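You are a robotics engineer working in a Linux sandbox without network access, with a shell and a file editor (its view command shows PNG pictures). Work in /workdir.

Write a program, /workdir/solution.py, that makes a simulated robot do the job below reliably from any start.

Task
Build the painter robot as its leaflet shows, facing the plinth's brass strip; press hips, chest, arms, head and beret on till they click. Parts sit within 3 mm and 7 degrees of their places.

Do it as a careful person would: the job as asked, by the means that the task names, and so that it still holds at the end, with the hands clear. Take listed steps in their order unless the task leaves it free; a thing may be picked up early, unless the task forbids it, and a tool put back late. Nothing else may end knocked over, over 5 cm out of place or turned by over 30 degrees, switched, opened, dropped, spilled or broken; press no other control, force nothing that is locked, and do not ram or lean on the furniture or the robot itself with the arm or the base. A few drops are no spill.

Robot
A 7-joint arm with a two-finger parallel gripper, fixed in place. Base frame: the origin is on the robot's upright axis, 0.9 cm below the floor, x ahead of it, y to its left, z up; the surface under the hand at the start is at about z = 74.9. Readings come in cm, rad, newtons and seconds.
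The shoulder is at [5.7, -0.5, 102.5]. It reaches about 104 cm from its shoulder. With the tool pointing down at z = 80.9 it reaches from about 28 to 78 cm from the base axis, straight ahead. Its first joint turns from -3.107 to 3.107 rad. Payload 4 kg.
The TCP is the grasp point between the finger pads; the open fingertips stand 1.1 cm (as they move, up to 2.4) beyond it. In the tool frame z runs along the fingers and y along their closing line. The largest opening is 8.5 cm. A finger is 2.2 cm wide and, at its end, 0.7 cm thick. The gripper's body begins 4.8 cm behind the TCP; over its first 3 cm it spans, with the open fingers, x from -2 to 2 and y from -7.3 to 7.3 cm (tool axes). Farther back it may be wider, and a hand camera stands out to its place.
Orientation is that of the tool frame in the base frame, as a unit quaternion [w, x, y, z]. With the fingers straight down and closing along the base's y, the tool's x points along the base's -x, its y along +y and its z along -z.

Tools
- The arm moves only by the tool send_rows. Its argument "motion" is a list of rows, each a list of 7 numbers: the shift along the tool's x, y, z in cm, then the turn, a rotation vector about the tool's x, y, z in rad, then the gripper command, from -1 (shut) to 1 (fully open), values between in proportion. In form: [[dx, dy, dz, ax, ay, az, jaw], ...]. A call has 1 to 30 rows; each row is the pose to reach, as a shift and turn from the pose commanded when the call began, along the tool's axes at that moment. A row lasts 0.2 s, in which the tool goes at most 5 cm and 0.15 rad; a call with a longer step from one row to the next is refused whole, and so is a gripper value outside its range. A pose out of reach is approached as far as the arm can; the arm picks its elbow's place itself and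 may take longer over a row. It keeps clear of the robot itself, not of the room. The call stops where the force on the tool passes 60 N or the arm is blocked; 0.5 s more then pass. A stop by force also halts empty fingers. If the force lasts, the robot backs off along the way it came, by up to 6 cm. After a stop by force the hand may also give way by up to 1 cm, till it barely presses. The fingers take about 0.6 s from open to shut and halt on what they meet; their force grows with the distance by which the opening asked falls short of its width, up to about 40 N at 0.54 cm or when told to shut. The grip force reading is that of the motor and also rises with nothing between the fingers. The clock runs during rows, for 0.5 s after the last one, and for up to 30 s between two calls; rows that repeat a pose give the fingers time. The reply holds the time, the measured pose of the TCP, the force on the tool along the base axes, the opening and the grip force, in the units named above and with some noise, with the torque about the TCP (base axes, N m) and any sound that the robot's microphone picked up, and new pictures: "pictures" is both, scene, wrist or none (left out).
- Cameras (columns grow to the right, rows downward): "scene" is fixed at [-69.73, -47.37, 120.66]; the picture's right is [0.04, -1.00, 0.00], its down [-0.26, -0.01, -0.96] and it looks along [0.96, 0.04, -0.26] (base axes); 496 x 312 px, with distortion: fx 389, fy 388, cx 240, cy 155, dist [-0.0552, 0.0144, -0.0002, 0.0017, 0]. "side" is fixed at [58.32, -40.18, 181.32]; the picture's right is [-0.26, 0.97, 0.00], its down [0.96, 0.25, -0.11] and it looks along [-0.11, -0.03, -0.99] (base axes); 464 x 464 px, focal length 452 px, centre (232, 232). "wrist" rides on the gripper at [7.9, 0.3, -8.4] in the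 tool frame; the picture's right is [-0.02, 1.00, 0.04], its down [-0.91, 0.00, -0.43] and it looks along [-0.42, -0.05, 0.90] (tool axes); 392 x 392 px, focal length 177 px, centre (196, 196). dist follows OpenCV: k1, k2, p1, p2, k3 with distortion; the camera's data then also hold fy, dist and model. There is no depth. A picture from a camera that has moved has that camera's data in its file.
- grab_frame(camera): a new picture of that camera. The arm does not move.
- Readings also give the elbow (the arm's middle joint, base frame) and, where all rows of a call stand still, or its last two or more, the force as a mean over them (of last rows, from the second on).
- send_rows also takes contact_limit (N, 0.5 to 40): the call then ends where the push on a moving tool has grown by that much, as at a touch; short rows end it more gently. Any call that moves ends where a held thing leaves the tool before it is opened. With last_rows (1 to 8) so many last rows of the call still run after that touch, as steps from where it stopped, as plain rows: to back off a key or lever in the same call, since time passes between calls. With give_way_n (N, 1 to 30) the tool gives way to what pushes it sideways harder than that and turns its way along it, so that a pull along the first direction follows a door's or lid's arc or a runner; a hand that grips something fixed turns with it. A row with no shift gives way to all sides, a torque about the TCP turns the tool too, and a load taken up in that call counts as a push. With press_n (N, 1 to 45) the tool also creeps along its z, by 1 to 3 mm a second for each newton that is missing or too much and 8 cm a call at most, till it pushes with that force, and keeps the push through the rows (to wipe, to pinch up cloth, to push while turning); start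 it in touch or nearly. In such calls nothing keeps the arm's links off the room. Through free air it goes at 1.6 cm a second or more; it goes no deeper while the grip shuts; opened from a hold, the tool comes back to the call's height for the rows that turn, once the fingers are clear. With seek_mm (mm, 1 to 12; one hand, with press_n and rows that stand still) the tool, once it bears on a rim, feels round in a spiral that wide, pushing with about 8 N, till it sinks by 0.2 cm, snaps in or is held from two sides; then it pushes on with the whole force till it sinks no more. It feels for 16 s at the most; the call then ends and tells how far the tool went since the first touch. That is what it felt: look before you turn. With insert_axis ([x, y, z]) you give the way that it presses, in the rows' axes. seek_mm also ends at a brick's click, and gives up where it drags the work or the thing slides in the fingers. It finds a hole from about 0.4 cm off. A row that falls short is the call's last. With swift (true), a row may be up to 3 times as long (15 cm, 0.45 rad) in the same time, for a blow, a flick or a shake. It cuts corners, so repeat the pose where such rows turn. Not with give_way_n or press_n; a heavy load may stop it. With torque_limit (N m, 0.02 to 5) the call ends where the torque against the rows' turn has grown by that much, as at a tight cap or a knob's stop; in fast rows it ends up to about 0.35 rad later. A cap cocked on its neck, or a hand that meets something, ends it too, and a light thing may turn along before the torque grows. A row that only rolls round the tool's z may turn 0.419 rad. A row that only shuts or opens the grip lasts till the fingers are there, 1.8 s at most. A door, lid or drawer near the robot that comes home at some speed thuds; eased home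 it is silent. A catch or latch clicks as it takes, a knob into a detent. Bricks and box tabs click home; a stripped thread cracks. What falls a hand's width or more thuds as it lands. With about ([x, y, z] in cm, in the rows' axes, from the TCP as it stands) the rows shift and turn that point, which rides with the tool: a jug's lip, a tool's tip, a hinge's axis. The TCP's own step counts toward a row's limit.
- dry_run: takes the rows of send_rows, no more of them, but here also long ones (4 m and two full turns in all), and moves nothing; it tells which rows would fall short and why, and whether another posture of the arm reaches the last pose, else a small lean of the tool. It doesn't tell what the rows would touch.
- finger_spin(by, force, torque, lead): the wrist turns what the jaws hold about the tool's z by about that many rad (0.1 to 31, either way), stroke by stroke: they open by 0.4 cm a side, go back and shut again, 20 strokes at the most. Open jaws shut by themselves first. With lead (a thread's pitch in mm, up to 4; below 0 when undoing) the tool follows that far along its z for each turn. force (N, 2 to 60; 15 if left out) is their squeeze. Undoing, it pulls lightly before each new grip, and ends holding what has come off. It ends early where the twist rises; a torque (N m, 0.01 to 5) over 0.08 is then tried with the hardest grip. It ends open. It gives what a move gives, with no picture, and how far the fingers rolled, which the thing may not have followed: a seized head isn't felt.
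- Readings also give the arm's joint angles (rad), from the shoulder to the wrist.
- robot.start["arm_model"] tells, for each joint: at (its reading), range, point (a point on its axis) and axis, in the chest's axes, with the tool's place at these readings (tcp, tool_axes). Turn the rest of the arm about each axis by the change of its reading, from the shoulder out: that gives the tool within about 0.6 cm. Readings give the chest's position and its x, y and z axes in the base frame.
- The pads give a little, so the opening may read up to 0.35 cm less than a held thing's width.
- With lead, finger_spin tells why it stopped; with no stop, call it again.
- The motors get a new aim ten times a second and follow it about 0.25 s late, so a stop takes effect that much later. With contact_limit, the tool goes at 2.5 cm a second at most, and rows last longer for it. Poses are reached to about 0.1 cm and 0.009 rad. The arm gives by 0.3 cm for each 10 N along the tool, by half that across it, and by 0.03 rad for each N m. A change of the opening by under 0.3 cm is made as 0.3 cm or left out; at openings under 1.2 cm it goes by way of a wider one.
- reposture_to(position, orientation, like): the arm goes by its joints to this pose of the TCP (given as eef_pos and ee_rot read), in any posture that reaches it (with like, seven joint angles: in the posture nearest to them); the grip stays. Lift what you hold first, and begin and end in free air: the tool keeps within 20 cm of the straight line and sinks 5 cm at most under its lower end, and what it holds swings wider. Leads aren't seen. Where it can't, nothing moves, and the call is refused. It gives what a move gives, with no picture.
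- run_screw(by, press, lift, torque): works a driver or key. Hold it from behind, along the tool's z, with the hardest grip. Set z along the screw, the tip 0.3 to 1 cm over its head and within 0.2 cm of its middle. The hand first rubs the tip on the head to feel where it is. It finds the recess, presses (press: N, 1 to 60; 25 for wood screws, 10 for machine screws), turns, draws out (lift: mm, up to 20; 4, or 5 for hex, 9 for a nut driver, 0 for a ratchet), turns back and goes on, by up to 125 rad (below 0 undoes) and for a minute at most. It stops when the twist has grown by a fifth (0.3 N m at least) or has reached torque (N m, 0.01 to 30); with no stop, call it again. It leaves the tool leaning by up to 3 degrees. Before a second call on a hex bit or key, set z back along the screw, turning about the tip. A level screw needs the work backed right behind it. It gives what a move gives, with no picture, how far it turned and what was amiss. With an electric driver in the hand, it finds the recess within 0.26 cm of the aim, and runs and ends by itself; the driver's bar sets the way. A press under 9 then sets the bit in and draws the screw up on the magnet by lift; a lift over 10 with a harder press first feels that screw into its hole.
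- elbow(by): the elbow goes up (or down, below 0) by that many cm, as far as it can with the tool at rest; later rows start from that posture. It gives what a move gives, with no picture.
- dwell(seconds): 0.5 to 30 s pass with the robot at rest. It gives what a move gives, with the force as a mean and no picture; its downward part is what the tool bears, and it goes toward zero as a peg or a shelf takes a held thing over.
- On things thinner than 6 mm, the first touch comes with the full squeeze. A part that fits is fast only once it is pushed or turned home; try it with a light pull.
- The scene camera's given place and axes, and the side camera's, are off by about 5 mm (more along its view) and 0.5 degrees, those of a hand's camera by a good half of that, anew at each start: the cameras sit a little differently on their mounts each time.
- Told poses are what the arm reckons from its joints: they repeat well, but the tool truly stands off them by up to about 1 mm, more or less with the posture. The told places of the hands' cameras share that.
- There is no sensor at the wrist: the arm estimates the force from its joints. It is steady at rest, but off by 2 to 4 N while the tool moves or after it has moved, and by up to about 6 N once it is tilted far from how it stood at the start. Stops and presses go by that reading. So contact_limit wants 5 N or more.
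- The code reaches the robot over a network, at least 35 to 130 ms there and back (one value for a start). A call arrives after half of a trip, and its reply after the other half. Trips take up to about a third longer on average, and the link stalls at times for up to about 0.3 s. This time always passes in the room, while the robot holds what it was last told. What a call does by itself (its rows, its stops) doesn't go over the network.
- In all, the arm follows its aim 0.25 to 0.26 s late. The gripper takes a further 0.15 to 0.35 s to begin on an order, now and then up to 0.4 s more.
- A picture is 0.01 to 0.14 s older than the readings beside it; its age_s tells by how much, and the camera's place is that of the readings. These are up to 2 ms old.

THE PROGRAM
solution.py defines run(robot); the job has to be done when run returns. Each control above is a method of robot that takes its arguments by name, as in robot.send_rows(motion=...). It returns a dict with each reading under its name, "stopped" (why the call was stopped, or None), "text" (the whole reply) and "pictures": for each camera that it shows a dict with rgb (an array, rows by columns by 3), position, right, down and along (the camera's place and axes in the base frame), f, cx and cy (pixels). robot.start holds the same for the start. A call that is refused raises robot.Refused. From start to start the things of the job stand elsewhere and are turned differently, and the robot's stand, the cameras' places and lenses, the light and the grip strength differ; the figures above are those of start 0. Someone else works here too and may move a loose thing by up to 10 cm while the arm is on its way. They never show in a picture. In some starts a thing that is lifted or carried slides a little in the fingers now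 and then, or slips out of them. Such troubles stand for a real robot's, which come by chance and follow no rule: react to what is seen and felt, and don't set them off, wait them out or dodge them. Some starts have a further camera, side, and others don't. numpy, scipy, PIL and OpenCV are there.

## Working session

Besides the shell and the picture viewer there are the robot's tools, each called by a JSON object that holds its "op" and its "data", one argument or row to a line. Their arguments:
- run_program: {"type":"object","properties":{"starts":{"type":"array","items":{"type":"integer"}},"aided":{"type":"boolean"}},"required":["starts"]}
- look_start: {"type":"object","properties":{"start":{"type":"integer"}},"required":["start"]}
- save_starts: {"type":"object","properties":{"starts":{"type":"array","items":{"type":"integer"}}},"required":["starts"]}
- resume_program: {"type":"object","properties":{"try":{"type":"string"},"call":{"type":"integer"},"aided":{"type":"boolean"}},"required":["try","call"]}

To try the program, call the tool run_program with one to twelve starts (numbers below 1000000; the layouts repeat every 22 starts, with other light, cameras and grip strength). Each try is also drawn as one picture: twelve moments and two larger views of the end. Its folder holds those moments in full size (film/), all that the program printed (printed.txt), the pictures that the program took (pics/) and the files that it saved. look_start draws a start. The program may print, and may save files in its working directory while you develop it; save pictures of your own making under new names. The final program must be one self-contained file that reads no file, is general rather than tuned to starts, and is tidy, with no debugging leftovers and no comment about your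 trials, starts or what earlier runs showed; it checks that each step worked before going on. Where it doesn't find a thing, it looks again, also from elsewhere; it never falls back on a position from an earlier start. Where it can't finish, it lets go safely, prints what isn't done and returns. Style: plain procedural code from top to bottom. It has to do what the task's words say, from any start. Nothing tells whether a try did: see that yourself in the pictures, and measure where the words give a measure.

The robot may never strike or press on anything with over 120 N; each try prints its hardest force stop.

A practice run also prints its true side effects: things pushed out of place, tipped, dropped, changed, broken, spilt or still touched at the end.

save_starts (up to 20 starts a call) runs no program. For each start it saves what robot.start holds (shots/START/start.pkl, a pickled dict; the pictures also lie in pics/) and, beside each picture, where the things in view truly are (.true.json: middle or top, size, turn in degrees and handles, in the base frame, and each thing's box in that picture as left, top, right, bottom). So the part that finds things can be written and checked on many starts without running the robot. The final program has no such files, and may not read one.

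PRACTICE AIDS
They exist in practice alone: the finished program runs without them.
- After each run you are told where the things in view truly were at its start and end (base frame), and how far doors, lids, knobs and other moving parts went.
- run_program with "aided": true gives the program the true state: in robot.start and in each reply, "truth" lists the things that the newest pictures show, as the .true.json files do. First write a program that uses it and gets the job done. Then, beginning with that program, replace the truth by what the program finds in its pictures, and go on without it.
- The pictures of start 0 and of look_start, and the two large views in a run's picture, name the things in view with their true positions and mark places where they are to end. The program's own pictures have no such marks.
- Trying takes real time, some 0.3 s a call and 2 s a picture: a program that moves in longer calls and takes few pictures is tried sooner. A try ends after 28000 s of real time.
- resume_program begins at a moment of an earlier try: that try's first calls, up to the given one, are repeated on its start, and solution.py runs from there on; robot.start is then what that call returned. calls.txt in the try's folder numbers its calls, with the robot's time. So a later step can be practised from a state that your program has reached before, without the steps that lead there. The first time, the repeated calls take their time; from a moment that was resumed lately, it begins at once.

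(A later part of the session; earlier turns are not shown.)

```bash
cd /workdir && cat src/45_plan.py src/50_look.py
```

```text
# ---------------------------------------------------------------- choosing grips

REGRIP = 2.5
SPARE = np.where(hand_corners(1.0, 2.0)[:, 2] > 0, 0.17, 0.8)


def opening(width):
    return min(width + 1.2, 8.5)


def turns_alike(kind):
    """The ways to turn a part that leave it looking the same."""
    turns = [spin(Z, a) for a in np.arange(24 if kind in ROUND else 1) * PI / 12]
    if kind in EITHER_WAY_UP:
        turns += [pose(Z * EITHER_WAY_UP[kind], Y * PI) @ T for T in turns]
    return np.array(turns)


@functools.lru_cache(maxsize=None)
def grasps(kind):
    """All tool poses in a part's frame in which the jaws can hold it."""
    found = []
    for (point, axis, width, loose, seated), side, pitch in itertools.product(
            GRIPS[kind], (-1, 1), np.arange(36) * PI / 18):
        ahead = Y if axis is Z else unit(axis * axis[2] - Z)
        frame = pose(point)
        frame[:3, :3] = np.c_[np.cross(side * axis, ahead), side * axis, ahead]
        wider = skin(kind)[abs((skin(kind) - point) @ axis) > width / 2 + 0.65]
        for depth, shift in [(1.4, 0), (0.9, 0), (0.5, 0), (0.28, 0), (0.3, 0.6), (0.3, -0.6),
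                             (0.05, 0.6), (0.05, -0.6)]:
            G = frame @ spin(Y, pitch) @ pose((shift, 0, depth - tip_of(width)))
            if (room_for_hand(G, width, opening(width), skin(kind)) > 0
                    and room_for_hand(G, width, opening(width), wider) > 0.3):
                shallow = 0.9 * (1.5 - depth) + 0.6 * abs(shift)
                found.append((G, width, loose + shallow, seated + shallow,
                              apply(G, hand_corners(width, opening(width)))))
    G, width, loose, seated, corners = map(np.array, zip(*found))
    table = Record(G=G, width=width, loose=loose, seated=np.full(len(G), NEVER), corners=corners)
    for rest in rests(kind):
        number = from_above(table, rest.T @ turns_alike(kind), 0)[1]
        table.seated[number] = seated[number]
    return table


def from_above(table, poses, floor):
    """Pairs of pose and grasp numbers with level jaws and the hand clear of a floor."""
    slant = np.einsum('sa,gab->sgb', poses[:, 2, :3], table.G[:, :3, 1:3])
    level = abs(slant[..., 0]) < abs(slant[..., 0]).min() + 0.1
    turn, number = np.nonzero(level & (slant[..., 1] < -0.55))
    heights = np.einsum('nca,na->nc', table.corners[number], poses[turn, 2, :3]) - SPARE
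    clear = heights.min(1) + poses[turn, 2, 3] > floor
    return turn[clear], number[clear]


def handholds(bot, kind, T, rise, seated=False):
    """Grasp numbers, tool poses and costs with which the arm reaches a part at a pose."""
    table, alike = grasps(kind), T @ turns_alike(kind)
    floor = apply(T, skin(kind))[:, 2].min()
    turn, number = from_above(table, alike, floor if floor < bot.table + 1.5 else bot.table)
    tools = alike[turn] @ table.G[number]
    tilt = np.arccos(np.clip(-tools[:, 2, 2], -1, 1))
    cost = (table.seated if seated else table.loose)[number]
    if len(tools):
        cost += ((2.5 if seated else 1) * (tilt + 2 * tilt ** 2)
                 + np.maximum(strain(bot, tools), strain(bot, raised(tools, rise))))
    keep = np.isfinite(cost)
    return number[keep], tools[keep], cost[keep]


def seat_holds(bot, step, seat):
    return handholds(bot, step.kind, raised(seat, step.slides), step.depth - step.slides + 1.2, True)


def crowding(bot, T, width, points):
    """The cost of the nearness of other things to the hand at a grasp."""
    gap = opening(width)
    room = min(room_for_arm(bot, T, width, gap, points),
               room_for_hand(raised(T, 3), width, gap, points))
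    if room < 0:
        return np.inf
    doubt = max(2 - room_for_arm(bot, T, width, gap, bot.clutter), 0)
    return 0.8 * max(1.5 - room, 0) ** 2 + 60 * max(0.18 - room, 0) + doubt ** 2


def free_spots(bot, thing):
    """A few bare places on the table, within easy reach, where a part may be set down."""
    others = np.r_[surroundings(bot, thing)[::5], bot.clutter]
    spots = bot.bare[:, :2]
    room = np.array([(norm(others[:, :2] - spot, axis=1) - 0.4 * (others[:, 2] - bot.table)).min()
                     for spot in spots])
    size = norm(skin(thing.kind) - centre_of(thing.kind), axis=1).max()
    merit = (np.minimum(room, size + 7) + np.minimum(bot.bare[:, 2], size + 2)
             - 0.02 * (norm(spots - bot.shoulder[:2], axis=1) - 50) ** 2
             - 0.03 * norm(spots - thing.T[:2, 3], axis=1))
    chosen = []
    for k in np.argsort(-merit):
        if len(chosen) < 4 and merit[k] > merit.max() - 7 and all(
                norm(spots[k] - spot) > 6 for spot, _ in chosen):
            chosen.append((spots[k], 0.15 * (merit.max() - merit[k])))
    return chosen


def rise_to_free(bot, thing):
    """How far a part must be lifted to be well off the table, and off any peg."""
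    points = surroundings(bot, thing)
    peg = points[norm(points[:, :2] - thing.T[:2, 3], axis=1) < 0.8, 2].max(initial=0)
    bottom = apply(thing.T, skin(thing.kind))[:, 2].min()
    return np.clip(max(peg + 1.2, bot.table + 4) - bottom, 1.2, 9.5)


def plan_grip(bot, thing, step):
    """The first carry of the cheapest chain of carries that ends with a part on its seat."""
    kind, points = thing.kind, surroundings(bot, thing)
    holds = [handholds(bot, kind, thing.T, rise_to_free(bot, thing)),
             seat_holds(bot, step, seat_of(bot, step))]
    for failed in bot.failed_grips:
        holds[0][2][:] += [2.0 * (apart(tool, failed) < 3) for tool in holds[0][1]]
    plan = cheapest_chain(bot, kind, holds, points)
    if not plan or plan.cost > 2 * REGRIP:
        for (spot, toll), rest, k in itertools.product(free_spots(bot, thing), rests(kind),
                                                      range(12)):
            if not (k and kind in ROUND and abs(rest.T[2, 2]) > 0.99):
                lying = pose([*spot, bot.table], Z * (bearing(bot, spot) + k * PI / 6)) @ rest.T
                number, tools, cost = handholds(bot, kind, lying, 4)
                holds.append((number, tools, cost + (REGRIP + toll + 12 * (not rest.firm)) / 2))
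        plan = cheapest_chain(bot, kind, holds, points)
    if not plan and lean_of(thing.T) > 0.5:
        plan = plan_tumble(bot, thing, holds[0], points)
    if not plan:
        raise Trouble('no grip will do for the ' + step.name)
    return plan


def cheapest_chain(bot, kind, holds, points):
    """Searches from place 0 to place 1, checking for room only where the search leads."""
    table = grasps(kind)
    number, tools, cost = map(np.concatenate, zip(*holds))
    place = np.repeat(np.arange(len(holds)), [len(hold[0]) for hold in holds])
    checked = np.zeros(len(cost), bool)

    def spread(source):
        lying, held = np.full(len(holds), np.inf), np.full(len(table.G), np.inf)
        lying[source] = 0
        for _ in range(5):
            np.minimum.at(held, number, lying[place] + cost)
            np.minimum.at(lying, place, held[number] + cost)
        return lying, held

    for _ in range(120):
        (to_lying, to_held), (from_lying, from_held) = spread(0), spread(1)
        if np.isinf(to_lying[1]):
            break
        through = cost + np.minimum(to_lying[place] + from_held[number],
                                    to_held[number] + from_lying[place])
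        if checked[through < to_lying[1] + 1e-6].all():
            first = np.where(place == 0, cost + from_held[number], np.inf).argmin()
            second = np.where(number == number[first], cost + from_lying[place], np.inf).argmin()
            hold = inv(table.G[number[first]])
            return Record(tool=tools[first], hold=hold, width=table.width[number[first]],
                          goal=tools[second] @ hold, final=place[second] == 1, cost=to_lying[1])
        through[checked] = np.inf
        for k in np.argsort(through)[:min(60, np.isfinite(through).sum())]:
            cost[k] += crowding(bot, tools[k], table.width[number[k]], points)
            checked[k] = True
    return None


def releases(kind, hold, width):
    """Costs and tool poses for letting go of a part low over the origin, the upright ones first."""
    found = []
    for pitch in np.arange(-16, 17) * PI / 36:
        tool = DOWN @ spin(Y, pitch)
        part = apply(tool @ hold, skin(kind))[:, 2].min()
        hand = (apply(tool, hand_corners(width, opening(width)))[:, 2] - SPARE).min()
        if part - hand < 3.5:
            found.append((0.5 * max(part - hand, 0) + 4 * lean_of(tool @ hold),
                          raised(tool, -min(part, hand))))
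    return sorted(found, key=lambda release: release[0])


def place_aside(bot, thing, hold, width):
    """Where to let go of a part over the bare table, as nearly upright as the hand can turn it."""
    points, least, goal = surroundings(bot, thing), np.inf, None
    for (cost, tool), (spot, toll), k in itertools.product(releases(thing.kind, hold, width),
                                                          free_spots(bot, thing), range(12)):
        if 5 * cost + toll < least:
            tool = pose([*spot, bot.table], Z * k * PI / 6) @ tool
            cost = (5 * cost + toll + max(strain(bot, tool), strain(bot, raised(tool, 4)))
                    + crowding(bot, tool, width, points))
            if cost < least:
                least, goal = cost, tool @ hold
    if goal is None:
        raise Trouble('there is no room to set the %s down' % thing.kind)
    return goal


def plan_tumble(bot, thing, holds, points):
    """A carry that tips a part so far that it settles on another side."""
    table, (number, tools, cost) = grasps(thing.kind), holds
    ends = {n: releases(thing.kind, inv(table.G[n]), table.width[n])[0][0] for n in set(number)}
    for k in np.argsort(cost + [5 * ends[n] for n in number]):
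        hold, width = inv(table.G[number[k]]), table.width[number[k]]
        if crowding(bot, tools[k], width, points) < 8:
            return Record(tool=tools[k], hold=hold, width=width, final=False, cost=cost[k],
                          goal=place_aside(bot, thing, hold, width))
    return None


def seat_of(bot, step):
    """Where a step's part belongs, going by the part that carries it."""
    below = next((other.seat for other in STEPS if other.name == step.onto), np.eye(4))
    return bot.built[step.onto].T @ inv(below) @ step.seat

# ---------------------------------------------------------------- looking

NEAR, FAR = 19, 30
SIGHT_LINES = unit([(-down, aside, 1) for down in (0.05, 0.45) for aside in (-0.45, 0, 0.45)])


def as_view(picture, tool, gap):
    told = pose(picture['position'], turn_of(np.c_[picture['right'], picture['down'],
                                                   picture['along']]))
    view = Record(told=told, T=told, f=picture['f'], rgb=np.asarray(picture['rgb']),
                  centre=np.array([picture['cx'], picture['cy']]) - 0.5,
                  hand=(hand_solids(round(min(gap, 8.5), 1)), tool))
    view.size = np.array(view.rgb.shape[1::-1])
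    view.blocked = cover(view, [view.hand], 8)
    return view


def snap(bot):
    """A picture from the hand's camera, with the arm at rest."""
    follow(bot, [bot.aim], pictures='wrist')
    view = as_view(bot.pictures['wrist'], bot.T, bot.gap)
    view.T = view.told @ bot.eye
    LOG(keep=dict(view=view, bot=bot))
    return develop(view, bot.white)


def viewpoints(bot, place, distance, slant, count, variety):
    """Tool poses that show a place from different sides, at about a slant from straight above."""
    angles = np.array(list(itertools.product(np.linspace(-1.8, 1.8, 7), (-0.3, 0, 0.3, 0.6, 0.9),
                                             (-0.45, 0, 0.45))))
    tools = np.repeat([hand_pose(bot, place, *angle) for angle in angles], len(SIGHT_LINES), 0)
    sights = np.einsum('nij,nj->ni', tools[:, :3, :3], np.tile(SIGHT_LINES, (len(angles), 1)))
    tools[:, :3, 3] -= distance * sights + tools[:, :3, :3] @ bot.camera
    others = [thing for thing in bot.things if norm(place_of(thing) - place) > 3]
    hidden = cast(place + Z, -sights, bodies_of(others))[0] < distance
    merit = (-strain(bot, tools) - 2 * abs(np.arccos(-sights[:, 2]) - slant) - 1.5 * hidden
             - np.repeat(0.5 * abs(angles[:, 1:]).sum(1), len(SIGHT_LINES)))
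    points = np.r_[surroundings(bot), bot.clutter]
    chosen, parallax, turned = [], np.full(len(tools), 0.9), np.full(len(tools), 1.5)
    while len(chosen) < count and np.isfinite(merit.max()):
        k = np.argmax(merit + 3 * parallax + variety * turned)
        merit[k] = -np.inf
        if room_in_passing(bot, tools[k], points) > 2.5 and (
                apply(tools[k], hand_corners(0.0, 8.5))[:, 2].min() > bot.table + 5.5):
            chosen.append(tools[k])
            parallax = np.minimum(parallax, norm(sights - sights[k], axis=1))
            turned = np.minimum(turned, norm(tools[:, :3, :3] - tools[k, :3, :3], axis=(1, 2)))
    return chosen


def views_of(bot, place, distance, slant=0.55, count=3, variety=0.0):
    if bot.gap < 6:
        set_jaw(bot, 8.5)
    for farther in (0, 6, 12, 20):
        tools = viewpoints(bot, place, distance + farther, slant, count, variety)
        if len(tools) == count:
            break
    tools.sort(key=lambda T: -posture(bot, T)[6] * np.sign(bot.joints[6]))
    views = []
    for tool in tools:
        travel(bot, tool)
        views.append(snap(bot))
    return views


def sweep(bot, angles, radius, lean):
    """Pictures from along an arc high over the table."""
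    views = []
    for tool in (perch(bot, angle, radius, 33, lean) for angle in angles):
        if np.isfinite(strain(bot, tool)):
            travel(bot, tool)
            views.append(snap(bot))
    return views


def calibrate(bot, views, height_leeway):
    """Finds the plinth's pose together with how the camera truly sits on the hand."""
    plinth, start = bot.plinth, bot.plinth.T
    prior = np.diag(1 / np.array([0.3, 0.3, 0.6] + [0.006] * 3 + [3, 3, height_leeway, 1]) ** 2)
    for window in (12, 10, 8, 6, 4, 3, 2, 2, 2):
        H = prior
        g = -prior @ np.r_[bot.eye[:3, 3], turn_of(bot.eye), (plinth.T - start)[:3, 3], 0]
        for view in views:
            view.T = view.told @ bot.eye
            world, slopes, miss, weight = edge_terms(view, SOLIDS['plinth'], plinth.T, [view.hand],
                                                     window, 300)
            seen = slopes @ view.T[:3, :3]
            J = np.c_[-seen, np.cross(seen, apply(inv(view.T), world)), slopes,
                      np.cross(world - plinth.T[:3, 3], slopes)[:, 2]]
            weight = weight * (2 / window) ** 2
            H, g = H + J.T @ (J * weight[:, None]), g + J.T @ (weight * miss)
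        step = np.linalg.solve(H, g)
        bot.eye = bot.eye @ pose(step[:3], step[3:6])
        plinth.T = nudged(plinth.T, np.r_[step[6:9], Z * step[9]], plinth.T[:3, 3])


def figure_solids(bot):
    """The plinth and all that is built on it as one body, in the plinth's frame."""
    return [solid(piece.colour, apply(inv(bot.plinth.T) @ thing.T, piece.points))
            for thing in bot.built.values() for piece in SOLIDS[thing.kind]]


def shift_figure(bot, T):
    change = T @ inv(bot.plinth.T)
    LOG('  figure', (T - bot.plinth.T)[:2, 3].round(2), turn_of(change)[2].round(3))
    for thing in bot.built.values():
        thing.T = change @ thing.T


def track_figure(bot, views):
    """Corrects where the figure stands, and makes sure that the views show it there."""
    figure = list(bot.built.values())
    shift_figure(bot, fit(views, figure_solids(bot), bot.plinth.T, STANDING, all_but(bot, *figure),
                          (8, 5, 3, 2, 2)))
    verdicts = [judge(views, thing.kind, thing.T, all_but(bot, thing))
                for thing in figure[:1] + figure[1:][-5:]]
    LOG('  Q', np.average([v.quality for v in verdicts], weights=[v.shown for v in verdicts]).round(2), round(sum(v.shown for v in verdicts), 1))
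    if sum(verdict.shown * (0.25 - verdict.quality) for verdict in verdicts) > 0.03:
        raise Trouble('the plinth is not where it was')


def find_figure(bot):
    """Finds the figure anew from high above, in case it has been pushed."""
    base = bot.plinth.T
    radius = 62 if norm(base[:2, 3] - bot.shoulder[:2]) < 56 else 46
    if bot.gap < 6:
        set_jaw(bot, 8.5)
    views = sweep(bot, bearing(bot, base[:3, 3]) + np.array([-0.3, 0, 0.3]), radius, 0.2)
    poses = base @ [pose((x, y, 0), Z * 0.15 * turn)
                    for x, y, turn in itertools.product(range(-13, 14), range(-13, 14), range(-5, 6))]
    aims = np.concatenate([apply(thing.T, skin(thing.kind)) for thing in bot.built.values()])
    score = 0
    for view in views:
        ways = unit(aims[::len(aims) // 300] - view.T[:3, 3])
        reach, colour, body, _ = cast(view.T[:3, 3], ways, [(figure_solids(bot), base)])
        points = apply(inv(base), view.T[:3, 3] + ways[body == 0] * reach[body == 0, None])
        world = points @ np.swapaxes(poses[:, :3, :3], 1, 2) + poses[:, None, :3, 3]
        row, column, shown = pixels_at(view, world, view.blocked)
        score = score + ((view.like[colour[body == 0], row, column] / 255 - 0.45) * shown).mean(1)
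    if score.max() > 0 and score[len(poses) // 2] < 0.85 * score.max():
        shift_figure(bot, poses[score.argmax()])
        track_figure(bot, views)
        track_figure(bot, views_of(bot, place_of(list(bot.built.values())[-1]), 22))
```

```bash
cd /workdir && cat src/55_find.py src/60_handle.py
```

```text
# ---------------------------------------------------------------- finding the plinth and the parts


def loose(bot, kind):
    return [thing for thing in all_but(bot, *bot.built.values()) if thing.kind == kind]


def is_sure(thing):
    """Whether the pictures bore a thing out so well that it can be nothing else."""
    telling = thing.colours > 0.8 and MAIN_COLOUR[thing.kind] in (RED, BLUE, TEAL)
    return telling or thing.quality > (0.28 if thing.kind in ('pot', 'brush', 'stand') else 0.42)


def doubtful(bot):
    return [thing for thing in all_but(bot, *bot.built.values()) if not is_sure(thing)]


def missing(bot):
    """The kinds of which not all are known for sure."""
    kit = [step.kind for step in STEPS] + ['stand']
    have = [thing.kind for thing in all_but(bot, *doubtful(bot))]
    return [kind for kind in SOLIDS if kit.count(kind) > have.count(kind)]


def forget(bot, thing):
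    if is_sure(thing):
        bot.last_seen[thing.kind] = place_of(thing)
    bot.things = all_but(bot, thing)


def note_parts(bot, views, middle, radius, yard=None):
    """Adds the missing parts that some views show at a level."""
    if missing(bot):
        for thing in recognise(views, missing(bot), middle, radius, bot.things, yard):
            if thing.kind in missing(bot):
                bot.things.append(thing)
    wanted = missing(bot)
    bot.things = all_but(bot, *[thing for thing in doubtful(bot) if thing.kind not in wanted])


def spot_plinth(bot, views):
    """The likeliest plinth within reach in some views, if any."""
    leeway = np.array([1, 1, 1, 0.002, 0.002, 0.3])
    offers = [measure(best_views(views, place_of(offer), 6), 'plinth', offer.T, leeway, [])
              for level in bot.table + np.array([-1.2, 0, 1.2])
              for offer in recognise(views, ['plinth'], np.r_[bot.shoulder[:2], level], 90, [])
              if norm(offer.T[:2, 3] - bot.shoulder[:2]) < 84]
    return max(offers, key=lambda offer: offer.quality, default=None)


def touch_table(bot):
    """The table's height as the shut fingertips feel it near the plinth."""
    points = surroundings(bot)
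    spots = bot.bare[bot.bare[:, 2] > 3, :2]
    spots = spots[np.argsort(norm(spots - bot.plinth.T[:2, 3], axis=1))]
    for spot in spots:
        tool = hand_pose(bot, np.r_[spot, bot.table + tip_of(0.0)])
        if (room_for_hand(raised(tool, 0.5), 0.0, 2.0, np.r_[points, bot.clutter]) > 3
                and np.isfinite(strain(bot, raised(tool, 8)))):
            set_jaw(bot, 0)
            travel(bot, raised(tool, 8))
            move(bot, raised(tool, 1.0))
            touched = feel(bot, raised(tool, -1.2), 0.1, 5)
            height = bot.T[2, 3] - tip_of(0.0)
            move(bot, raised(tool, 8))
            return height if touched else bot.table
    return bot.table


def find_plinth(bot):
    """Looks over the table till the plinth shows; gives the views taken."""
    views = []
    for angles, radius in ((np.linspace(-1.4, 1.4, 10), 47), (np.linspace(2.4, -2.4, 19), 58)):
        views += sweep(bot, bot.ahead + angles, radius, 0.25)
        bot.white = table_white(views)
        plinth = spot_plinth(bot, [develop(view, bot.white) for view in views])
        if plinth:
            bot.plinth, bot.table = plinth, plinth.T[2, 3]
            bot.things, bot.built = [plinth], {'plinth': plinth}
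            return views
    raise Lost('the plinth was not found')


def survey(bot):
    """Finds the table, the plinth, the camera's true seat and the parts."""
    withdraw(bot)
    bot.eye = np.eye(4)
    views = find_plinth(bot)
    middle = bot.plinth.T[:3, 3]
    views += sweep(bot, bearing(bot, middle) + np.linspace(0.85, -0.85, 7), 65, 0.25)
    map_table(bot, views)
    close = views_of(bot, middle + 4 * Z, 22, 0.55, 9, 4.0)
    calibrate(bot, close, 3.0)
    LOG('calibrated', bot.eye[:3, 3].round(2), turn_of(bot.eye).round(4), bot.plinth.T[:3, 3].round(2), CMP(bot.plinth))
    if sum(judge([view], 'plinth', bot.plinth.T, []).quality > 0.25 for view in close) < 8:
        raise Trouble('the plinth is not where it was')
    bot.table = bot.plinth.T[2, 3]
    for view in views:
        view.T = view.told @ bot.eye
    note_parts(bot, views + close, bot.plinth.T[:3, 3], 70, bot.yard)
    map_table(bot, views)
    LOG('survey', CMP(*bot.things), missing(bot))
    for lead in leads_near(bot, middle)[:4]:
        if missing(bot):
            look_round(bot, lead + Z, NEAR + 3)
    map_table(bot, views)
    bot.table = bot.plinth.T[2, 3] = touch_table(bot)
    calibrate(bot, close, 0.01)
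    bot.home = bot.plinth.T
    LOG('touched', bot.eye[:3, 3].round(2), turn_of(bot.eye).round(4), round(bot.table, 2), CMP(bot.plinth), missing(bot))
    return True


def leads_near(bot, place):
    """The spots within reach where something unknown lies, nearest first."""
    return sorted((lead for lead in bot.leads if bot.yard[cell_of(lead)]
                   and all(norm(place_of(thing) - lead) > 3 for thing in bot.things)),
                  key=lambda lead: norm(lead - place))


def look_round(bot, place, distance, suspect=None):
    """Looks at a place, and brings up to date what is known of the loose parts round it."""
    views = views_of(bot, place, distance)
    for thing in all_but(bot, *bot.built.values()):
        if thing is suspect:
            forget(bot, thing)
        elif norm(place_of(thing) - place) < 0.6 * distance:
            verdict = judge(views, thing.kind, thing.T, all_but(bot, thing))
            if verdict.shown > 1.5 and verdict.colours < 0.35:
                LOG('  gone', thing.kind, round(verdict.colours, 2))
                forget(bot, thing)
    note_parts(bot, views, np.r_[place[:2], bot.table], distance)
    plinth_top = apply(bot.plinth.T, 2.25 * Z)
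    if norm(place - plinth_top) < 15:
        note_parts(bot, views, plinth_top, 7)
    if suspect and suspect.kind in missing(bot):
        again = measure(views, suspect.kind, suspect.T, ANY_WAY, all_but(bot, *doubtful(bot)))
        rivals = [thing for thing in doubtful(bot) if overlap(again, thing)]
        if again.quality > max([0.3] + [rival.quality for rival in rivals]) and not any(
                overlap(again, thing) for thing in all_but(bot, *rivals)):
            bot.things = all_but(bot, *rivals) + [again]
    LOG('  round', place.round(), [(t.kind, round(t.quality, 2), place_of(t).round().tolist()) for t in doubtful(bot)], missing(bot))


def measure_loose(bot, kind, visited):
    """Looks from near by at the likely parts of a kind, till one proves to be such a part."""
    for _ in range(6):
        fresh = [thing for thing in loose(bot, kind)
                 if is_sure(thing) or all(norm(place_of(thing) - place) > 4 for place in visited)]
        if not fresh:
            break
        thing = max(fresh, key=lambda thing: thing.quality + 0.3 * place_of(thing)[2])
        visited.append(place_of(thing))
        look_round(bot, visited[-1], NEAR, thing)
        for found in loose(bot, kind):
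            if is_sure(found) and norm(place_of(found) - visited[-1]) <= 4:
                LOG('  found', CMP(found), round(found.colours, 2), round(lean_of(found.T), 2), round(found.T[2, 3] - bot.table, 2))
                return found
    return None


def search(bot, kind):
    """Looks for a part farther and farther afield, pausing before each look."""
    yield
    plinth = bot.plinth.T[:3, 3]
    last = np.r_[bot.last_seen.get(kind, plinth)[:2], bot.table]
    for place in (last, plinth):
        LOG('  look far', place.round())
        look_round(bot, place + Z, FAR)
        yield
    for inner, outer, lean in ((47, 68, 0.25), (40, 58, 0.0)):
        LOG('  new survey')
        angles = bearing(bot, plinth) + np.linspace(-1.2, 1.2, 9)
        views = sweep(bot, angles, inner, lean) + sweep(bot, angles[::-1], outer, 0.3)
        note_parts(bot, views, plinth, 80, bot.yard)
        map_table(bot, views)
        yield
        for lead in leads_near(bot, last)[:10]:
            look_round(bot, lead + Z, NEAR + 3)
            yield


def locate(bot, kind):
    """A loose part of a kind, freshly measured; failing a sure one, the likeliest."""
    visited = []
    for _ in search(bot, kind):
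        thing = measure_loose(bot, kind, visited)
        if thing:
            return thing
    if not loose(bot, kind):
        raise Lost('no view shows the ' + kind)
    return max(loose(bot, kind), key=lambda thing: thing.quality)

# ---------------------------------------------------------------- handling parts

CLICK_FORCE = 49
IN_HAND = np.array([0.3, 0.05, 0.3, 0.01, 0.1, 0.01])
JUST_GRIPPED = np.array([0.05, 0.05, 0.02, 0.003, 0.003, 0.01])
ON_PEG = np.array([0.2, 0.2, 0.3, 0.02, 0.02, 0.1])
SLIDING = np.array([0.3, 0.3, 0.005, 0.002, 0.002, 0.05])


def over(tool, kind, T, extra):
    """A grasp pose drawn back till the fingertips stand clear above the part."""
    way = unit(Z - tool[:3, 1] * tool[2, 1])
    top = apply(T, skin(kind))[:, 2].max()
    return pose(way * max(top + 2.6 + extra - tool[2, 3], 2.5)) @ tool


def squared(hold, planned):
    """A part's pose in the hand once the pads have centred it and turned it flat to them."""
    middle = apply(hold @ inv(planned), Z * 1.5)
    return nudged(hold, np.r_[-Y * middle[1], np.cross(hold[:3, :3] @ planned[1, :3], Y)], middle)


def confirm(bot, thing):
    """A last look at a part from just above it."""
    view = snap(bot)
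    seen = measure([view], thing.kind, thing.T, SLIDING, all_but(bot, thing))
    LOG('  confirm', (seen.T - thing.T)[:3, 3].round(2), round(seen.colours, 2), round(seen.quality, 2))
    if seen.colours < 0.6 * thing.colours or norm(place_of(seen) - place_of(thing)) > 0.6:
        raise Trouble('something has moved the ' + thing.kind)
    thing.T = between(thing.T, seen.T, 0.5)


def hold_as_seen(bot, view, hold):
    T = fit([view], SOLIDS[bot.held.kind], bot.T @ hold, IN_HAND, all_but(bot, bot.held),
            (10, 7, 5, 3, 2, 2, 2), bot.T[:3, :3])
    return inv(bot.T) @ T


def study_held(bot, view):
    """Sees whether the part has slid in the fingers since it was gripped."""
    old = bot.hold
    bot.hold = bot.sight_error @ hold_as_seen(bot, view, inv(bot.sight_error) @ bot.hold)
    bot.held.T = bot.T @ bot.hold
    LOG('  held', (bot.hold - old)[:3, 3].round(2), turn_of(bot.hold @ inv(old)).round(3), judge([view], bot.held.kind, bot.held.T, all_but(bot, bot.held)).quality.round(2), CMP(bot.held))


def take_hold(bot, thing, plan):
    """Grips a thing as planned, and notes how it sits in the fingers."""
    thing.T = plan.tool @ plan.hold
    set_jaw(bot, opening(plan.width))
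    travel(bot, lifted_to(bot, over(plan.tool, thing.kind, thing.T, 1.2), 0))
    confirm(bot, thing)
    tool = thing.T @ inv(plan.hold)
    above = lifted_to(bot, over(tool, thing.kind, thing.T, 0.5), 0)
    move(bot, above)
    bot.failed_grips.append(tool)
    if feel(bot, tool, 0.4):
        if apart(bot.T, tool) > 0.6:
            move(bot, above)
            raise Trouble('the fingers met something beside the ' + thing.kind)
        follow(bot, [raised(bot.aim, 0.25)])
    set_jaw(bot, 0)
    if abs(bot.gap - plan.width) > 0.4:
        LOG('  gap', bot.gap)
        set_jaw(bot, opening(max(plan.width, bot.gap)))
        move(bot, above)
        raise Trouble('the fingers did not get the ' + thing.kind)
    bot.failed_grips.pop()
    bot.held, bot.width = thing, plan.width
    bot.hold = squared(inv(bot.T) @ thing.T, plan.hold)
    view = snap(bot)
    bot.hold = inv(bot.T) @ fit([view], SOLIDS[thing.kind], thing.T, JUST_GRIPPED, all_but(bot, thing))
    seen = hold_as_seen(bot, view, bot.hold)
    bot.sight_error = bot.hold @ inv(seen) if apart(seen, bot.hold) < 0.8 else np.eye(4)
    LOG('  gripped', bot.gap, (bot.hold - plan.hold)[:3, 3].round(2), 'bias', (seen - bot.hold)[:3, 3].round(2), turn_of(seen @ inv(bot.hold)).round(3))


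def lift(bot):
    """Lifts the held part off the table or its peg, or lets go of it if it is caught."""
    if feel(bot, lifted_to(bot, bot.aim, bot.aim[2, 3] + rise_to_free(bot, bot.held)), 0.5, 14):
        let_go(bot)
        raise Trouble('the part does not come free')


def let_go(bot):
    thing, bot.held = bot.held, None
    set_jaw(bot, opening(bot.width))
    move(bot, lifted_to(bot, over(bot.aim, thing.kind, thing.T, 1.0), 0), step=2)


def set_down(bot, goal):
    travel(bot, lifted_to(bot, raised(goal @ inv(bot.hold), 2.5), 0))
    study_held(bot, snap(bot))
    tool = goal @ inv(bot.hold)
    move(bot, raised(tool, 0.8))
    if feel(bot, raised(tool, -0.3), 0.15, 5):
        ease_off(bot)
    let_go(bot)


def ease_off(bot):
    """Takes the push off what the tool bears on."""
    follow(bot, paced([bot.aim, raised(bot.aim, max(bot.T[2, 3] - bot.aim[2, 3], 0) + 0.05)], 0.8))


def press(bot, force, depth):
    """Pushes straight down, harder and harder, till a click, or up to a force or a depth."""
    start, unloaded = bot.T, bot.force[2]
    for _ in range(22):
        follow(bot, [raised(bot.aim, -0.3)] * 2)
        if (bot.clicked or bot.stopped or bot.force[2] - unloaded > force
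                or start[2, 3] - bot.T[2, 3] > depth):
            break
    LOG('  press', force, (bot.T - start)[:3, 3].round(2), bot.force, bot.clicked, bot.stopped[:30])
    ease_off(bot)


def press_with_fingertips(bot, thing):
    """Presses a part home with the lowest edge of the shut fingertips, right over its socket."""
    own = skin(thing.kind)
    top = apply(thing.T, Z * own[norm(own[:, :2], axis=1) < 0.7, 2].max())
    points = surroundings(bot, thing)
    least, tool = np.inf, None
    for lean, yaw in itertools.product((0, 0.1, 0.17, 0.25, 0.35, 0.5), np.arange(24) * PI / 12):
        T = hand_pose(bot, top, yaw, lean)
        T = T @ pose(np.r_[np.clip(T[2, :2] / 0.04, -1, 1) * (1.05, 0.65), -tip_of(0.0)])
        cost = (strain(bot, raised(T, 2)) + 3 * lean + crowding(bot, T, 0.0, points)
                + sum(apart(T, failed) < 5 for failed in bot.failed_grips))
        if cost < least:
            least, tool = cost, T
    if tool is None:
        raise Trouble('the fingertips cannot reach the ' + thing.kind)
    set_jaw(bot, 0)
    travel(bot, raised(tool, 1.5))
    if feel(bot, raised(tool, -1.8), 0.2):
        press(bot, CLICK_FORCE, 1.3)
    if not bot.clicked:
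        bot.failed_grips.append(tool)
    move(bot, raised(bot.aim, 2))


# ---------------------------------------------------------------- putting parts on


def sunk(bot, step):
    """How far the held part has gone onto its peg."""
    mouth = apply(bot.held.T @ inv(bot.facing), np.zeros(3))
    return seat_of(bot, step)[2, 3] + step.depth - mouth[2]


def aim_at_seat(bot, step, touching):
    """The tool pose that seats the held part, from a picture of it and of what is to carry it."""
    view = snap(bot)
    track_figure(bot, [view])
    carrier = bot.built[step.onto]
    old = carrier.T
    carrier.T = fit([view], SOLIDS[carrier.kind], carrier.T, SLIDING / 3, all_but(bot, carrier), (3, 2, 2))
    LOG('  carrier', (carrier.T - old)[:3, 3].round(2), CMP(carrier))
    study_held(bot, view)
    sight = unit(bot.held.T[:3, 3] - view.T[:3, 3])
    if touching and sight[2] < -0.5 and abs(sunk(bot, step) - 0.05) < 0.4:
        excess = sunk(bot, step) - np.clip(sunk(bot, step), 0, 0.2)
        bot.hold = inv(bot.T) @ pose(0.7 * excess * sight / sight[2]) @ bot.held.T
    return seat_of(bot, step) @ bot.facing @ inv(bot.hold)


def held_over_socket(bot):
    return norm(apply(inv(bot.hold), Z * 1.5)[:2]) < 2


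def find_socket(bot, step):
    """Lowers the held part till its socket has taken the peg."""
    enough = min(0.55, 0.6 * step.depth)
    for attempt in range(5):
        tool = aim_at_seat(bot, step, attempt > 0)
        if np.isinf(strain(bot, raised(tool, step.depth + 0.6))):
            break
        if attempt:
            move(bot, raised(bot.aim, 0.8), step=1)
        move(bot, raised(tool, step.depth + 0.6), step=1)
        feel(bot, raised(tool, step.depth - 0.9), 0.15, 5)
        LOG('  touch', bool(bot.stopped), round(sunk(bot, step), 2), (bot.T - tool)[:2, 3].round(2), bot.force)
        if 0.05 < sunk(bot, step) < enough:
            press(bot, 13 if held_over_socket(bot) else 7, enough + 0.15 - sunk(bot, step))
        if attempt and sunk(bot, step) < enough and not bot.clicked:
            follow(bot, [bot.aim] * 3, press_n=10, seek_mm=min(1 + attempt, 4),
                   insert_axis=(-bot.aim[2, :3]).tolist())
            LOG('  seek', round(sunk(bot, step), 2), (bot.T - tool)[:2, 3].round(2), bot.stopped[17:60], bot.force)
        if bot.clicked or sunk(bot, step) > enough:
            return
    raise Trouble('the peg did not take the ' + step.name)


def put_on(bot, step, plan):
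    """Carries the held part over its peg, slides it on, presses it if the grip allows, lets go."""
    thing, bot.clicked = bot.held, False
    bot.facing = inv(raised(seat_of(bot, step), step.slides)) @ plan.goal
    tool = seat_of(bot, step) @ bot.facing @ inv(bot.hold)
    travel(bot, lifted_to(bot, tool, tool[2, 3] + step.depth + 2))
    try:
        find_socket(bot, step)
        left = step.depth - sunk(bot, step)
        met = feel(bot, raised(bot.aim, (step.slides or -0.6) - left), 0.3)
        LOG('  down', met, round(step.depth - sunk(bot, step), 2), bot.force)
        if step.clicks and not bot.clicked and held_over_socket(bot):
            press(bot, CLICK_FORCE, step.depth)
        elif met:
            ease_off(bot)
    except Slipped as slip:
        print(slip)
    let_go(bot)
    thing.T = seat_of(bot, step)


def inspect(bot, step, thing):
    """Measures a part that has been put on; gives its pose as seen from its seat."""
    views = views_of(bot, place_of(thing), 18, 0.8, 2)
    track_figure(bot, views)
    seat, others = seat_of(bot, step), all_but(bot, thing)
    offers = [measure(views, step.kind, raised(seat, height), ON_PEG, others)
              for height in np.arange(0, step.depth + 0.3, 0.6)]
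    seen = max(offers, key=lambda offer: offer.quality + 0.05 * (offer is offers[0]))
    if seen.quality < 0.45:
        seen = max(seen, measure(views, step.kind, seen.T, ANY_WAY, others),
                   key=lambda offer: offer.quality)
    LOG('  inspect', (inv(seat) @ seen.T)[:3, 3].round(2), turn_of(inv(seat) @ seen.T).round(3), round(seen.colours, 2), CMP(seen))
    if seen.quality < 0.2 and not (step.clicks and bot.clicked):
        forget(bot, thing)
        raise Trouble('the %s did not stay on' % step.name)
    thing.T = seen.T
    return inv(seat) @ seen.T
```

```bash
cd /workdir && cat src/70_main.py hooks.py dev.py ed.py
```

```text
# ---------------------------------------------------------------- the job

TOLD_SURFACE = 74.9


def hardest_step(bot, base):
    """The cost of the most awkward step, were the plinth to stand at a pose."""
    points, worst = apply(base, skin('plinth')), 0
    for step in STEPS:
        number, tools, cost = seat_holds(bot, step, base @ step.seat)
        best = 30
        for k in np.argsort(cost):
            if cost[k] < best:
                width = grasps(step.kind).width[number[k]]
                best = min(best, cost[k] + crowding(bot, tools[k], width, points))
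        worst = max(worst, best)
        points = np.r_[points, apply(base @ step.seat, skin(step.kind))]
    return worst


def plan_plinth(bot):
    """A small move of the plinth that brings the top of the figure within easy reach, if needed."""
    points = surroundings(bot, bot.plinth)
    beside = np.r_[points, bot.clutter[bot.clutter[:, 2] > bot.table + 2]]
    middle = bot.home[:3, 3]
    least, best = hardest_step(bot, bot.plinth.T) - 1.5, None
    LOG('hardest', round(least + 1.5, 2))
    for shift, turn, aside in itertools.product((4.2, 2, 8), (0, -0.42, 0.42, -0.9, 0.9),
                                                (0, -0.5, 0.5, -1, 1)):
        way = -spin(Z, bearing(bot, middle) + aside)[:3, 0]
        goal = nudged(bot.home, np.r_[shift * way, Z * turn], middle)
        room = min((abs(apply(inv(T), beside)[:, :2]) - (6, 5)).max(1).min(initial=9)
                   for T in (between(bot.plinth.T, goal, 0.5), goal))
        cost = 0.2 * abs(turn) + 0.4 * max(2.5 - room, 0) ** 2 + 8 * (shift > 5 or abs(turn) > 0.5)
        if room > 0.7 and cost + 3 < least:
            cost += hardest_step(bot, goal)
            holds = [handholds(bot, 'plinth', T, 1) for T in (bot.plinth.T, goal)]
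            plan = cheapest_chain(bot, 'plinth', holds, points) if cost < least else None
            if plan:
                least, best = cost, plan
                LOG('plinth plan', shift, turn, aside, round(room, 1), round(cost, 2))
    return best


def bring_plinth_near(bot):
    """Slides the plinth by its rods, if it stands too far out to build on."""
    plan = plan_plinth(bot)
    if plan:
        take_hold(bot, bot.plinth, plan)
        tool = plan.goal @ inv(bot.hold)
        follow(bot, paced([bot.aim, raised(bot.aim, 0.7), raised(tool, 0.7), tool], 0.25))
        let_go(bot)
        stand_level(bot)
        track_figure(bot, views_of(bot, plan.goal[:3, 3] + 4 * Z, 22))
    return True


def stand_level(bot):
    bot.plinth.T = pose(np.r_[bot.plinth.T[:2, 3], bot.table], turn_of(bot.plinth.T) * Z)


def build(bot, step):
    """One carry towards a step of the leaflet; tells whether the step is then done."""
    LOG('==', step.name, bot.text[:13].split()[1])
    thing = locate(bot, step.kind)
    plan = plan_grip(bot, thing, step)
    LOG('  plan', plan.final, plan.width, round(plan.cost, 1), 'tilts', round(PI - lean_of(plan.tool), 2), round(PI - lean_of(plan.goal @ inv(plan.hold)), 2))
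    take_hold(bot, thing, plan)
    lift(bot)
    if not plan.final:
        set_down(bot, plan.goal)
        return False
    put_on(bot, step, plan)
    off = inspect(bot, step, thing)
    for _ in range(5):
        if step.clicks and not bot.clicked and norm(off[:2, 3]) < 0.45 and lean_of(off) < 0.3:
            press_with_fingertips(bot, thing)
            off = inspect(bot, step, thing)
    if norm(off[:2, 3]) < 0.33 and off[2, 3] < 0.3 and lean_of(off) < 0.12:
        thing.T = seat_of(bot, step) @ pose(off[:3, 3] * (1, 1, 0), turn_of(off) * Z)
    elif step.clicks and bot.clicked:
        thing.T = seat_of(bot, step)
    else:
        return False
    if step.clicks and not bot.clicked:
        bot.unclicked.append('the click of the ' + step.name)
    bot.built[step.name] = thing
    return True


def review(bot):
    """Looks the finished figure over, and takes back the steps whose parts have come off."""
    views = views_of(bot, apply(bot.plinth.T, (0, -4, 21)), 20, 0.8, 2)
    track_figure(bot, views)
    for step in STEPS[-2:]:
        thing = bot.built[step.name]
        verdict = judge(views, step.kind, thing.T, all_but(bot, thing))
        LOG('review', step.kind, round(verdict.shown, 1), round(verdict.colours, 2))
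        if verdict.shown > 0.5 and verdict.colours < 0.25:
            forget(bot, bot.built.pop(step.name))
    return True


def recover(bot, trouble):
    """After a mishap: gets the hand empty and into free air, and checks on the figure."""
    bot.aim = bot.T
    if bot.held and bot.held is bot.plinth:
        let_go(bot)
    elif isinstance(trouble, Slipped):
        forget(bot, bot.held)
        bot.held = None
    if bot.held:
        lift(bot)
    else:
        feel(bot, lifted_to(bot, bot.aim, bot.aim[2, 3] + 3), 0.5, 12)
    if isinstance(trouble, Unreached):
        withdraw(bot)
    if bot.held:
        set_down(bot, place_aside(bot, bot.held, bot.hold, bot.width))
    if bot.built:
        stand_level(bot)
        find_figure(bot)


def persist(bot, task, *arguments):
    """Goes on with a task till it tells that it is done, recovering from mishaps on the way."""
    trouble = None
    for _ in range(12):
        try:
            if trouble:
                recover(bot, trouble)
                trouble = None
            if task(bot, *arguments):
                return
        except Trouble as mishap:
            trouble = mishap
            print(trouble)
            LOG('  TROUBLE', trouble, (bot.T[:3, 3] - Z * bot.table).round(1))
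    raise Lost('too many tries have failed')


def steps_left(bot):
    return [step for step in STEPS if step.name not in bot.built]


def run(robot):
    bot = Record(robot=robot, shoulder=np.add(robot.start['chest position'], (6, 0, 0)),
                 table=TOLD_SURFACE, eye=np.eye(4), white=np.full(3, 160), things=[], built={},
                 last_seen={}, failed_grips=[], clutter=np.zeros((0, 3)), held=None, jaw=1.0,
                 clicked=False, unclicked=[])
    take_in(bot, robot.start)
    bot.aim, bot.ahead = bot.T, bearing(bot, bot.T[:3, 3])
    bot.camera = apply(inv(bot.T), bot.pictures['wrist']['position'])
    try:
        persist(bot, survey)
        persist(bot, bring_plinth_near)
        for _ in range(3):
            if steps_left(bot):
                for step in steps_left(bot):
                    persist(bot, build, step)
                persist(bot, review)
    except Lost as reason:
        print('Stopping: %s.' % reason)
    try:
        if bot.held:
            feel(bot, raised(bot.aim, bot.table - bot.aim[2, 3]))
            let_go(bot)
        travel(bot, perch(bot, bearing(bot, bot.T[:3, 3]), 46, 40))
    except Trouble as trouble:
        print(trouble)
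    undone = bot.unclicked + [step.name for step in steps_left(bot)]
    print('Not done: %s.' % ', '.join(undone) if undone else 'The painter robot is built.')

import pickle, time, copy, traceback
_txt=open('texts.txt','w'); _log=open('log.txt','w'); _views=[]; _truth={}; _offs=[]; _t0=time.time(); _calls=[0]
KIND={'maquette plinth':'plinth','robot boot':'boot','robot leg':'leg','ribbed waist ring':'ring','robot collar':'collar','tiny paint pot':'pot','tiny paintbrush':'brush','robot hip block':'hips','robot chest':'chest','robot arm with a fist':'fist','robot arm with a flat hand':'palm','robot head':'head','robot beret':'beret','brush stand':'stand'}
def _mid(k):
    p=np.concatenate([s.points for s in SOLIDS[k]]); lo,hi=p.min(0),p.max(0); lo[2]=0; return (lo+hi)/2
def LOG(*a,keep=None):
    if keep and 'view' in keep:
        v,b=keep['view'],keep['bot']
        with open('views.pkl','ab') as f: pickle.dump(dict(pic=b.pictures['wrist'],truth=_truth.get('now'),call=_calls[0],bot={k:x for k,x in vars(b).items() if k not in('robot','pictures')}),f)
        _views.append(1)
    elif keep and 'off' in keep: _offs.append((norm(keep['off'][:3,3]),norm(turn_of(keep['off']))))
    elif not keep: print(*a,'#%d'%(len(_views)-1),file=_log,flush=True)
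def CMP(*things):
    out=[]
    for th in things:
        c=apply(th.T,_mid(th.kind)); ts=[t for t in (_truth.get('now') or [] if len(things)==1 else _truth.get('all',[])) if KIND.get(t['name'])==th.kind]
        s='%s q%.2f'%(th.kind,th.quality)
        if ts:
            t=min(ts,key=lambda t:norm(t['centre']-c)); d=c-t['centre']
            dy=0 if th.kind in ROUND else wrap(np.degrees(np.arctan2(th.T[1,0],th.T[0,0]))-t['yaw'],360); dt=np.degrees(lean_of(th.T))-t['tilt']
            if len(things)==1 or norm(d)>0.7 or abs(dy)>15 or 15<abs(dt)<165: s+=' E(%.2f %.2f %.2f y%.0f t%.0f)'%(*d,dy,dt)
        out.append(s)
    return ', '.join(out)
_take_in=take_in
def take_in(bot,reply):
    _calls[0]+=1
    if reply.get('pictures') and reply.get('truth') is not None: _truth['now']=reply['truth']; _truth['all']=_truth.get('all',[])[-600:]+reply['truth']
    _take_in(bot,reply)
    h=[l for l in bot.text.splitlines() if l.startswith('heard')]
    if h: LOG('  ',h[0][:60])
    _txt.write('%d %s\n'%(_calls[0]-1,bot.text.replace('\n',' | '))); _txt.flush()
_run=run
def run(robot):
    try: _run(robot)
    except Exception: print(traceback.format_exc()[-900:])
    LOG('end real %.0f cpu %.0f calls %d'%(time.time()-_t0,time.process_time(),_calls[0]),np.percentile(_offs,[50,90],axis=0).round(3).tolist())
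import glob as _g, json, pickle, time, sys
_src=sorted(_g.glob('/workdir/src/*.py'))
for _f in _src: exec(compile(open(_f).read(),_f,'exec'))
from mont import mont
KIND={'maquette plinth':'plinth','robot boot':'boot','robot leg':'leg','ribbed waist ring':'ring','robot collar':'collar','tiny paint pot':'pot','tiny paintbrush':'brush','robot hip block':'hips','robot chest':'chest','robot arm with a fist':'fist','robot arm with a flat hand':'palm','robot head':'head','robot beret':'beret','brush stand':'stand'}
def true_pose(t):
    k=KIND[t['name']]; p=np.concatenate([s.points for s in SOLIDS[k]]); lo,hi=p.min(0),p.max(0); lo[2]=0
    return pose(t['centre'])@spin(Z,np.radians(t['yaw']))@spin(X,np.radians(t['tilt']))@pose(-(lo+hi)/2)
def layout(s):
    th={}
    for f in sorted(_g.glob(f'/workdir/shots/{s%22}/pics/*.true.json')):
        for t in json.load(open(f))['things']: th[(t['name'],tuple(t['centre']))]=t
    return list(th.values())
def load(run): return pickle.load(open(f'/workdir/runs/{run}/shots.pkl','rb'))
def draw(v,bodies,s=2,gamma=0.6):
    im=cv2.resize((255*(v.rgb/255.)**gamma).astype('uint8'),None,fx=s,fy=s,interpolation=cv2.INTER_CUBIC)
    for sol,T in bodies:
        for p in sol:
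            px,d=project(v,apply(T,p.points))
            if d.min()<0.5: continue
            h=cv2.convexHull(((px+0.5)*s-0.5).astype(np.float32))
            cv2.polylines(im,[np.round(h*8).astype(np.int32)],True,(0,255,0),1,cv2.LINE_AA,3)
    return im
def tool_T(r):
    q=r['ee_rot']; return pose(r['eef_pos'],Rotation.from_quat([q[1],q[2],q[3],q[0]]).as_rotvec())
def shot_view(c): return as_view(c,tool_T(c['read']),c['read']['finger_gap'])
def compare(found,truth):
    out=[];used=set()
    for t in truth:
        k=KIND.get(t['name'])
        if not k: continue
        T=true_pose(t); c=[(norm(place_of(f)-apply(T,centre_of(k))),i) for i,f in enumerate(found) if f.kind==k]
        if not c or min(c)[0]>2.5: out.append('MISS-'+k); continue
        d,i=min(c); used.add(i); f=found[i]; a=min(norm(turn_of(inv(T)@f.T@S)) for S in turns_alike(k))
        out.append('%s %.2f'%(k[:3],f.quality)+(' ANG%.0f'%np.degrees(a) if a>0.2 else '')+(' D%.1f'%d if d>0.8 else ''))
    return ', '.join(out+['FALSE-%s %.2f %s'%(f.kind,f.quality,f.T[:2,3].round()) for i,f in enumerate(found) if i not in used])
KEEP={}
def LOG(*a,keep=None):
    if keep: KEEP.update(keep)
    else: print(*a)
def survey_of(s):
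    S=load('007_start%d'%s); cs=[c for c in S if c['tag'][0] in('in','out')]
    th={}
    for c in cs:
        for t in c['truth']: th[(t['name'],tuple(t['centre']))]=t
    th=list(th.values()); tz=[t for t in th if 'plinth' in t['name']][0]['foot_top_z'][0]
    return S,[shot_view(c) for c in cs],th,tz
def CMP(*a): return ''
def recs(run):
    out=[]
    with open('/workdir/runs/%s/views.pkl'%run,'rb') as f:
        while True:
            try: out.append(pickle.load(f))
            except EOFError: return out
def rec_view(r,eye=None):
    b=Record(**r['bot']); v=as_view(r['pic'],b.T,b.gap); v.T=v.told@(b.eye if eye is None else eye); return develop(v,b.white),b
np.set_printoptions(precision=2,suppress=True,linewidth=200)
def sub(p,a,b):
    p='/workdir/src/'+p; s=open(p).read(); assert a in s,(p,a); open(p,'w').write(s.replace(a,b))
def cut(p,a,b,new):
    p='/workdir/src/'+p; s=open(p).read(); i=s.index(a); j=s.index(b,i) if b else len(s); open(p,'w').write(s[:i]+new+s[j:])
```

```bash
cd /workdir && cat tplan.py tway.py && cat slips.py lg.py && ls runs | tail -15
```

```text
from dev import *
from scipy.spatial import Delaunay
for s in map(int,sys.argv[1:]):
    L=layout(s)
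    bot=Record(shoulder=np.array([6,0,102.47]),held=None,failed_grips=[],clutter=np.zeros((0,3)),things=[Record(kind=KIND[t['name']],T=true_pose(t)) for t in L if t['name'] in KIND])
    bot.built={'plinth':bot.things[0]}; bot.plinth=bot.things[0]; bot.home=bot.plinth.T; bot.table=bot.things[0].T[2,3]
    g=np.mgrid[-20:100:2,-90:90:2].reshape(2,-1).T; g=g[Delaunay([t.T[:2,3] for t in bot.things]).find_simplex(g)>=0]; bot.bare=np.c_[g,np.full(len(g),10.)]
    out=[];t0=time.time(); p=plan_plinth(bot)
    if p: bot.things[0].T=p.goal
    for st in STEPS:
        th=[t for t in bot.things if t.kind==st.kind and not any(t is b for b in bot.built.values())][0]
        o=''
        try:
            for i in range(5):
                p=plan_grip(bot,th,st); th.T=p.goal
                if i==0: c=p.cost
                o+='(%.0f,%.0f)'%(np.degrees(PI-lean_of(p.tool)),np.degrees(PI-lean_of(p.goal@inv(p.hold))))
                if p.final: break
        except Trouble: o+='FAIL';c=99
        if o!='(0,0)' or c>4: out.append('%s%.1f'%(st.kind,c)+o)
        th.T=seat_of(bot,st); bot.built[st.name]=th
    print(s,'%.0fs'%(time.time()-t0),' '.join(out),flush=True)
from dev import *
import dev
run,i=sys.argv[1],int(sys.argv[2])
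R=recs(run); print([(k,R[k]['call']) for k in range(i-1,i+4)])
b=Record(**R[i]['bot']); b2=Record(**R[i+1]['bot'])
if b.held: b.aim=b.T=raised(b.aim,4)
def move(bot,*c,step=3.5):
    pts=np.r_[surroundings(bot),bot.clutter]
    print(' | '.join('%s t%.1f r%.1f q6 %.1f'%((T[:3,3]-Z*bot.table).round().astype(int),PI-lean_of(T),room_in_passing(bot,T,pts),posture(bot,T)[5]) for T in paced([bot.aim,*c],step)[::int(sys.argv[3])]))
dev.move=move
travel(b,b2.aim)
import glob,re,sys
for f in sorted(sum([glob.glob('runs/%s_start*/texts.txt'%r) for r in sys.argv[1:]],[])):
    L=open(f).read().splitlines()
    g=lambda l,k:re.search(k+r': ([^|]*)',l).group(1).strip()
    for i,l in enumerate(L):
        if 'left the tool' in l:
            j=i-1
            while float(g(L[j],'gripper_force'))>15: j-=1
            z0=eval(g(L[j+1],'eef_pos')); p=eval(g(l,'eef_pos'))
            print(f[5:16].replace('_start',' '),'w',g(L[i-1],'finger_gap'),'F',g(L[i-1],'gripper_force'),'t+%.1f'%(float(g(l,'time'))-float(g(L[j+1],'time'))),'call+%d'%(i-j-1),'up %.1f side %.1f'%(p[2]-z0[2],((p[0]-z0[0])**2+(p[1]-z0[1])**2)**.5))
import sys,re
o=''
for l in open('/workdir/runs/%s/log.txt'%sys.argv[1]):
    if len(sys.argv)>2 and not re.search(sys.argv[2],l): continue
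    l=re.sub(r' +',' ',l.strip()).replace('[ ','[').replace(' ]',']')
    l=re.sub(r'(?<![\d.])0\.(\d)',r'.\1',l); l=re.sub(r'-?(?<![\d.])0\.(?!\d)','0',l)
    if not re.match('==|held|inspect|TROUB|found|confirm',l): l=re.sub(r' #-?\d+$','',l)
    o+=('\n' if l.startswith('==') else ' | ')+l
print(o)
023_start61
023_start62
023_start77
024_start47
024_start49
025_start47
025_start49
025_start53
025_start59
025_start62
025_start66
025_start73
025_start82
025_start85
025_start87
```

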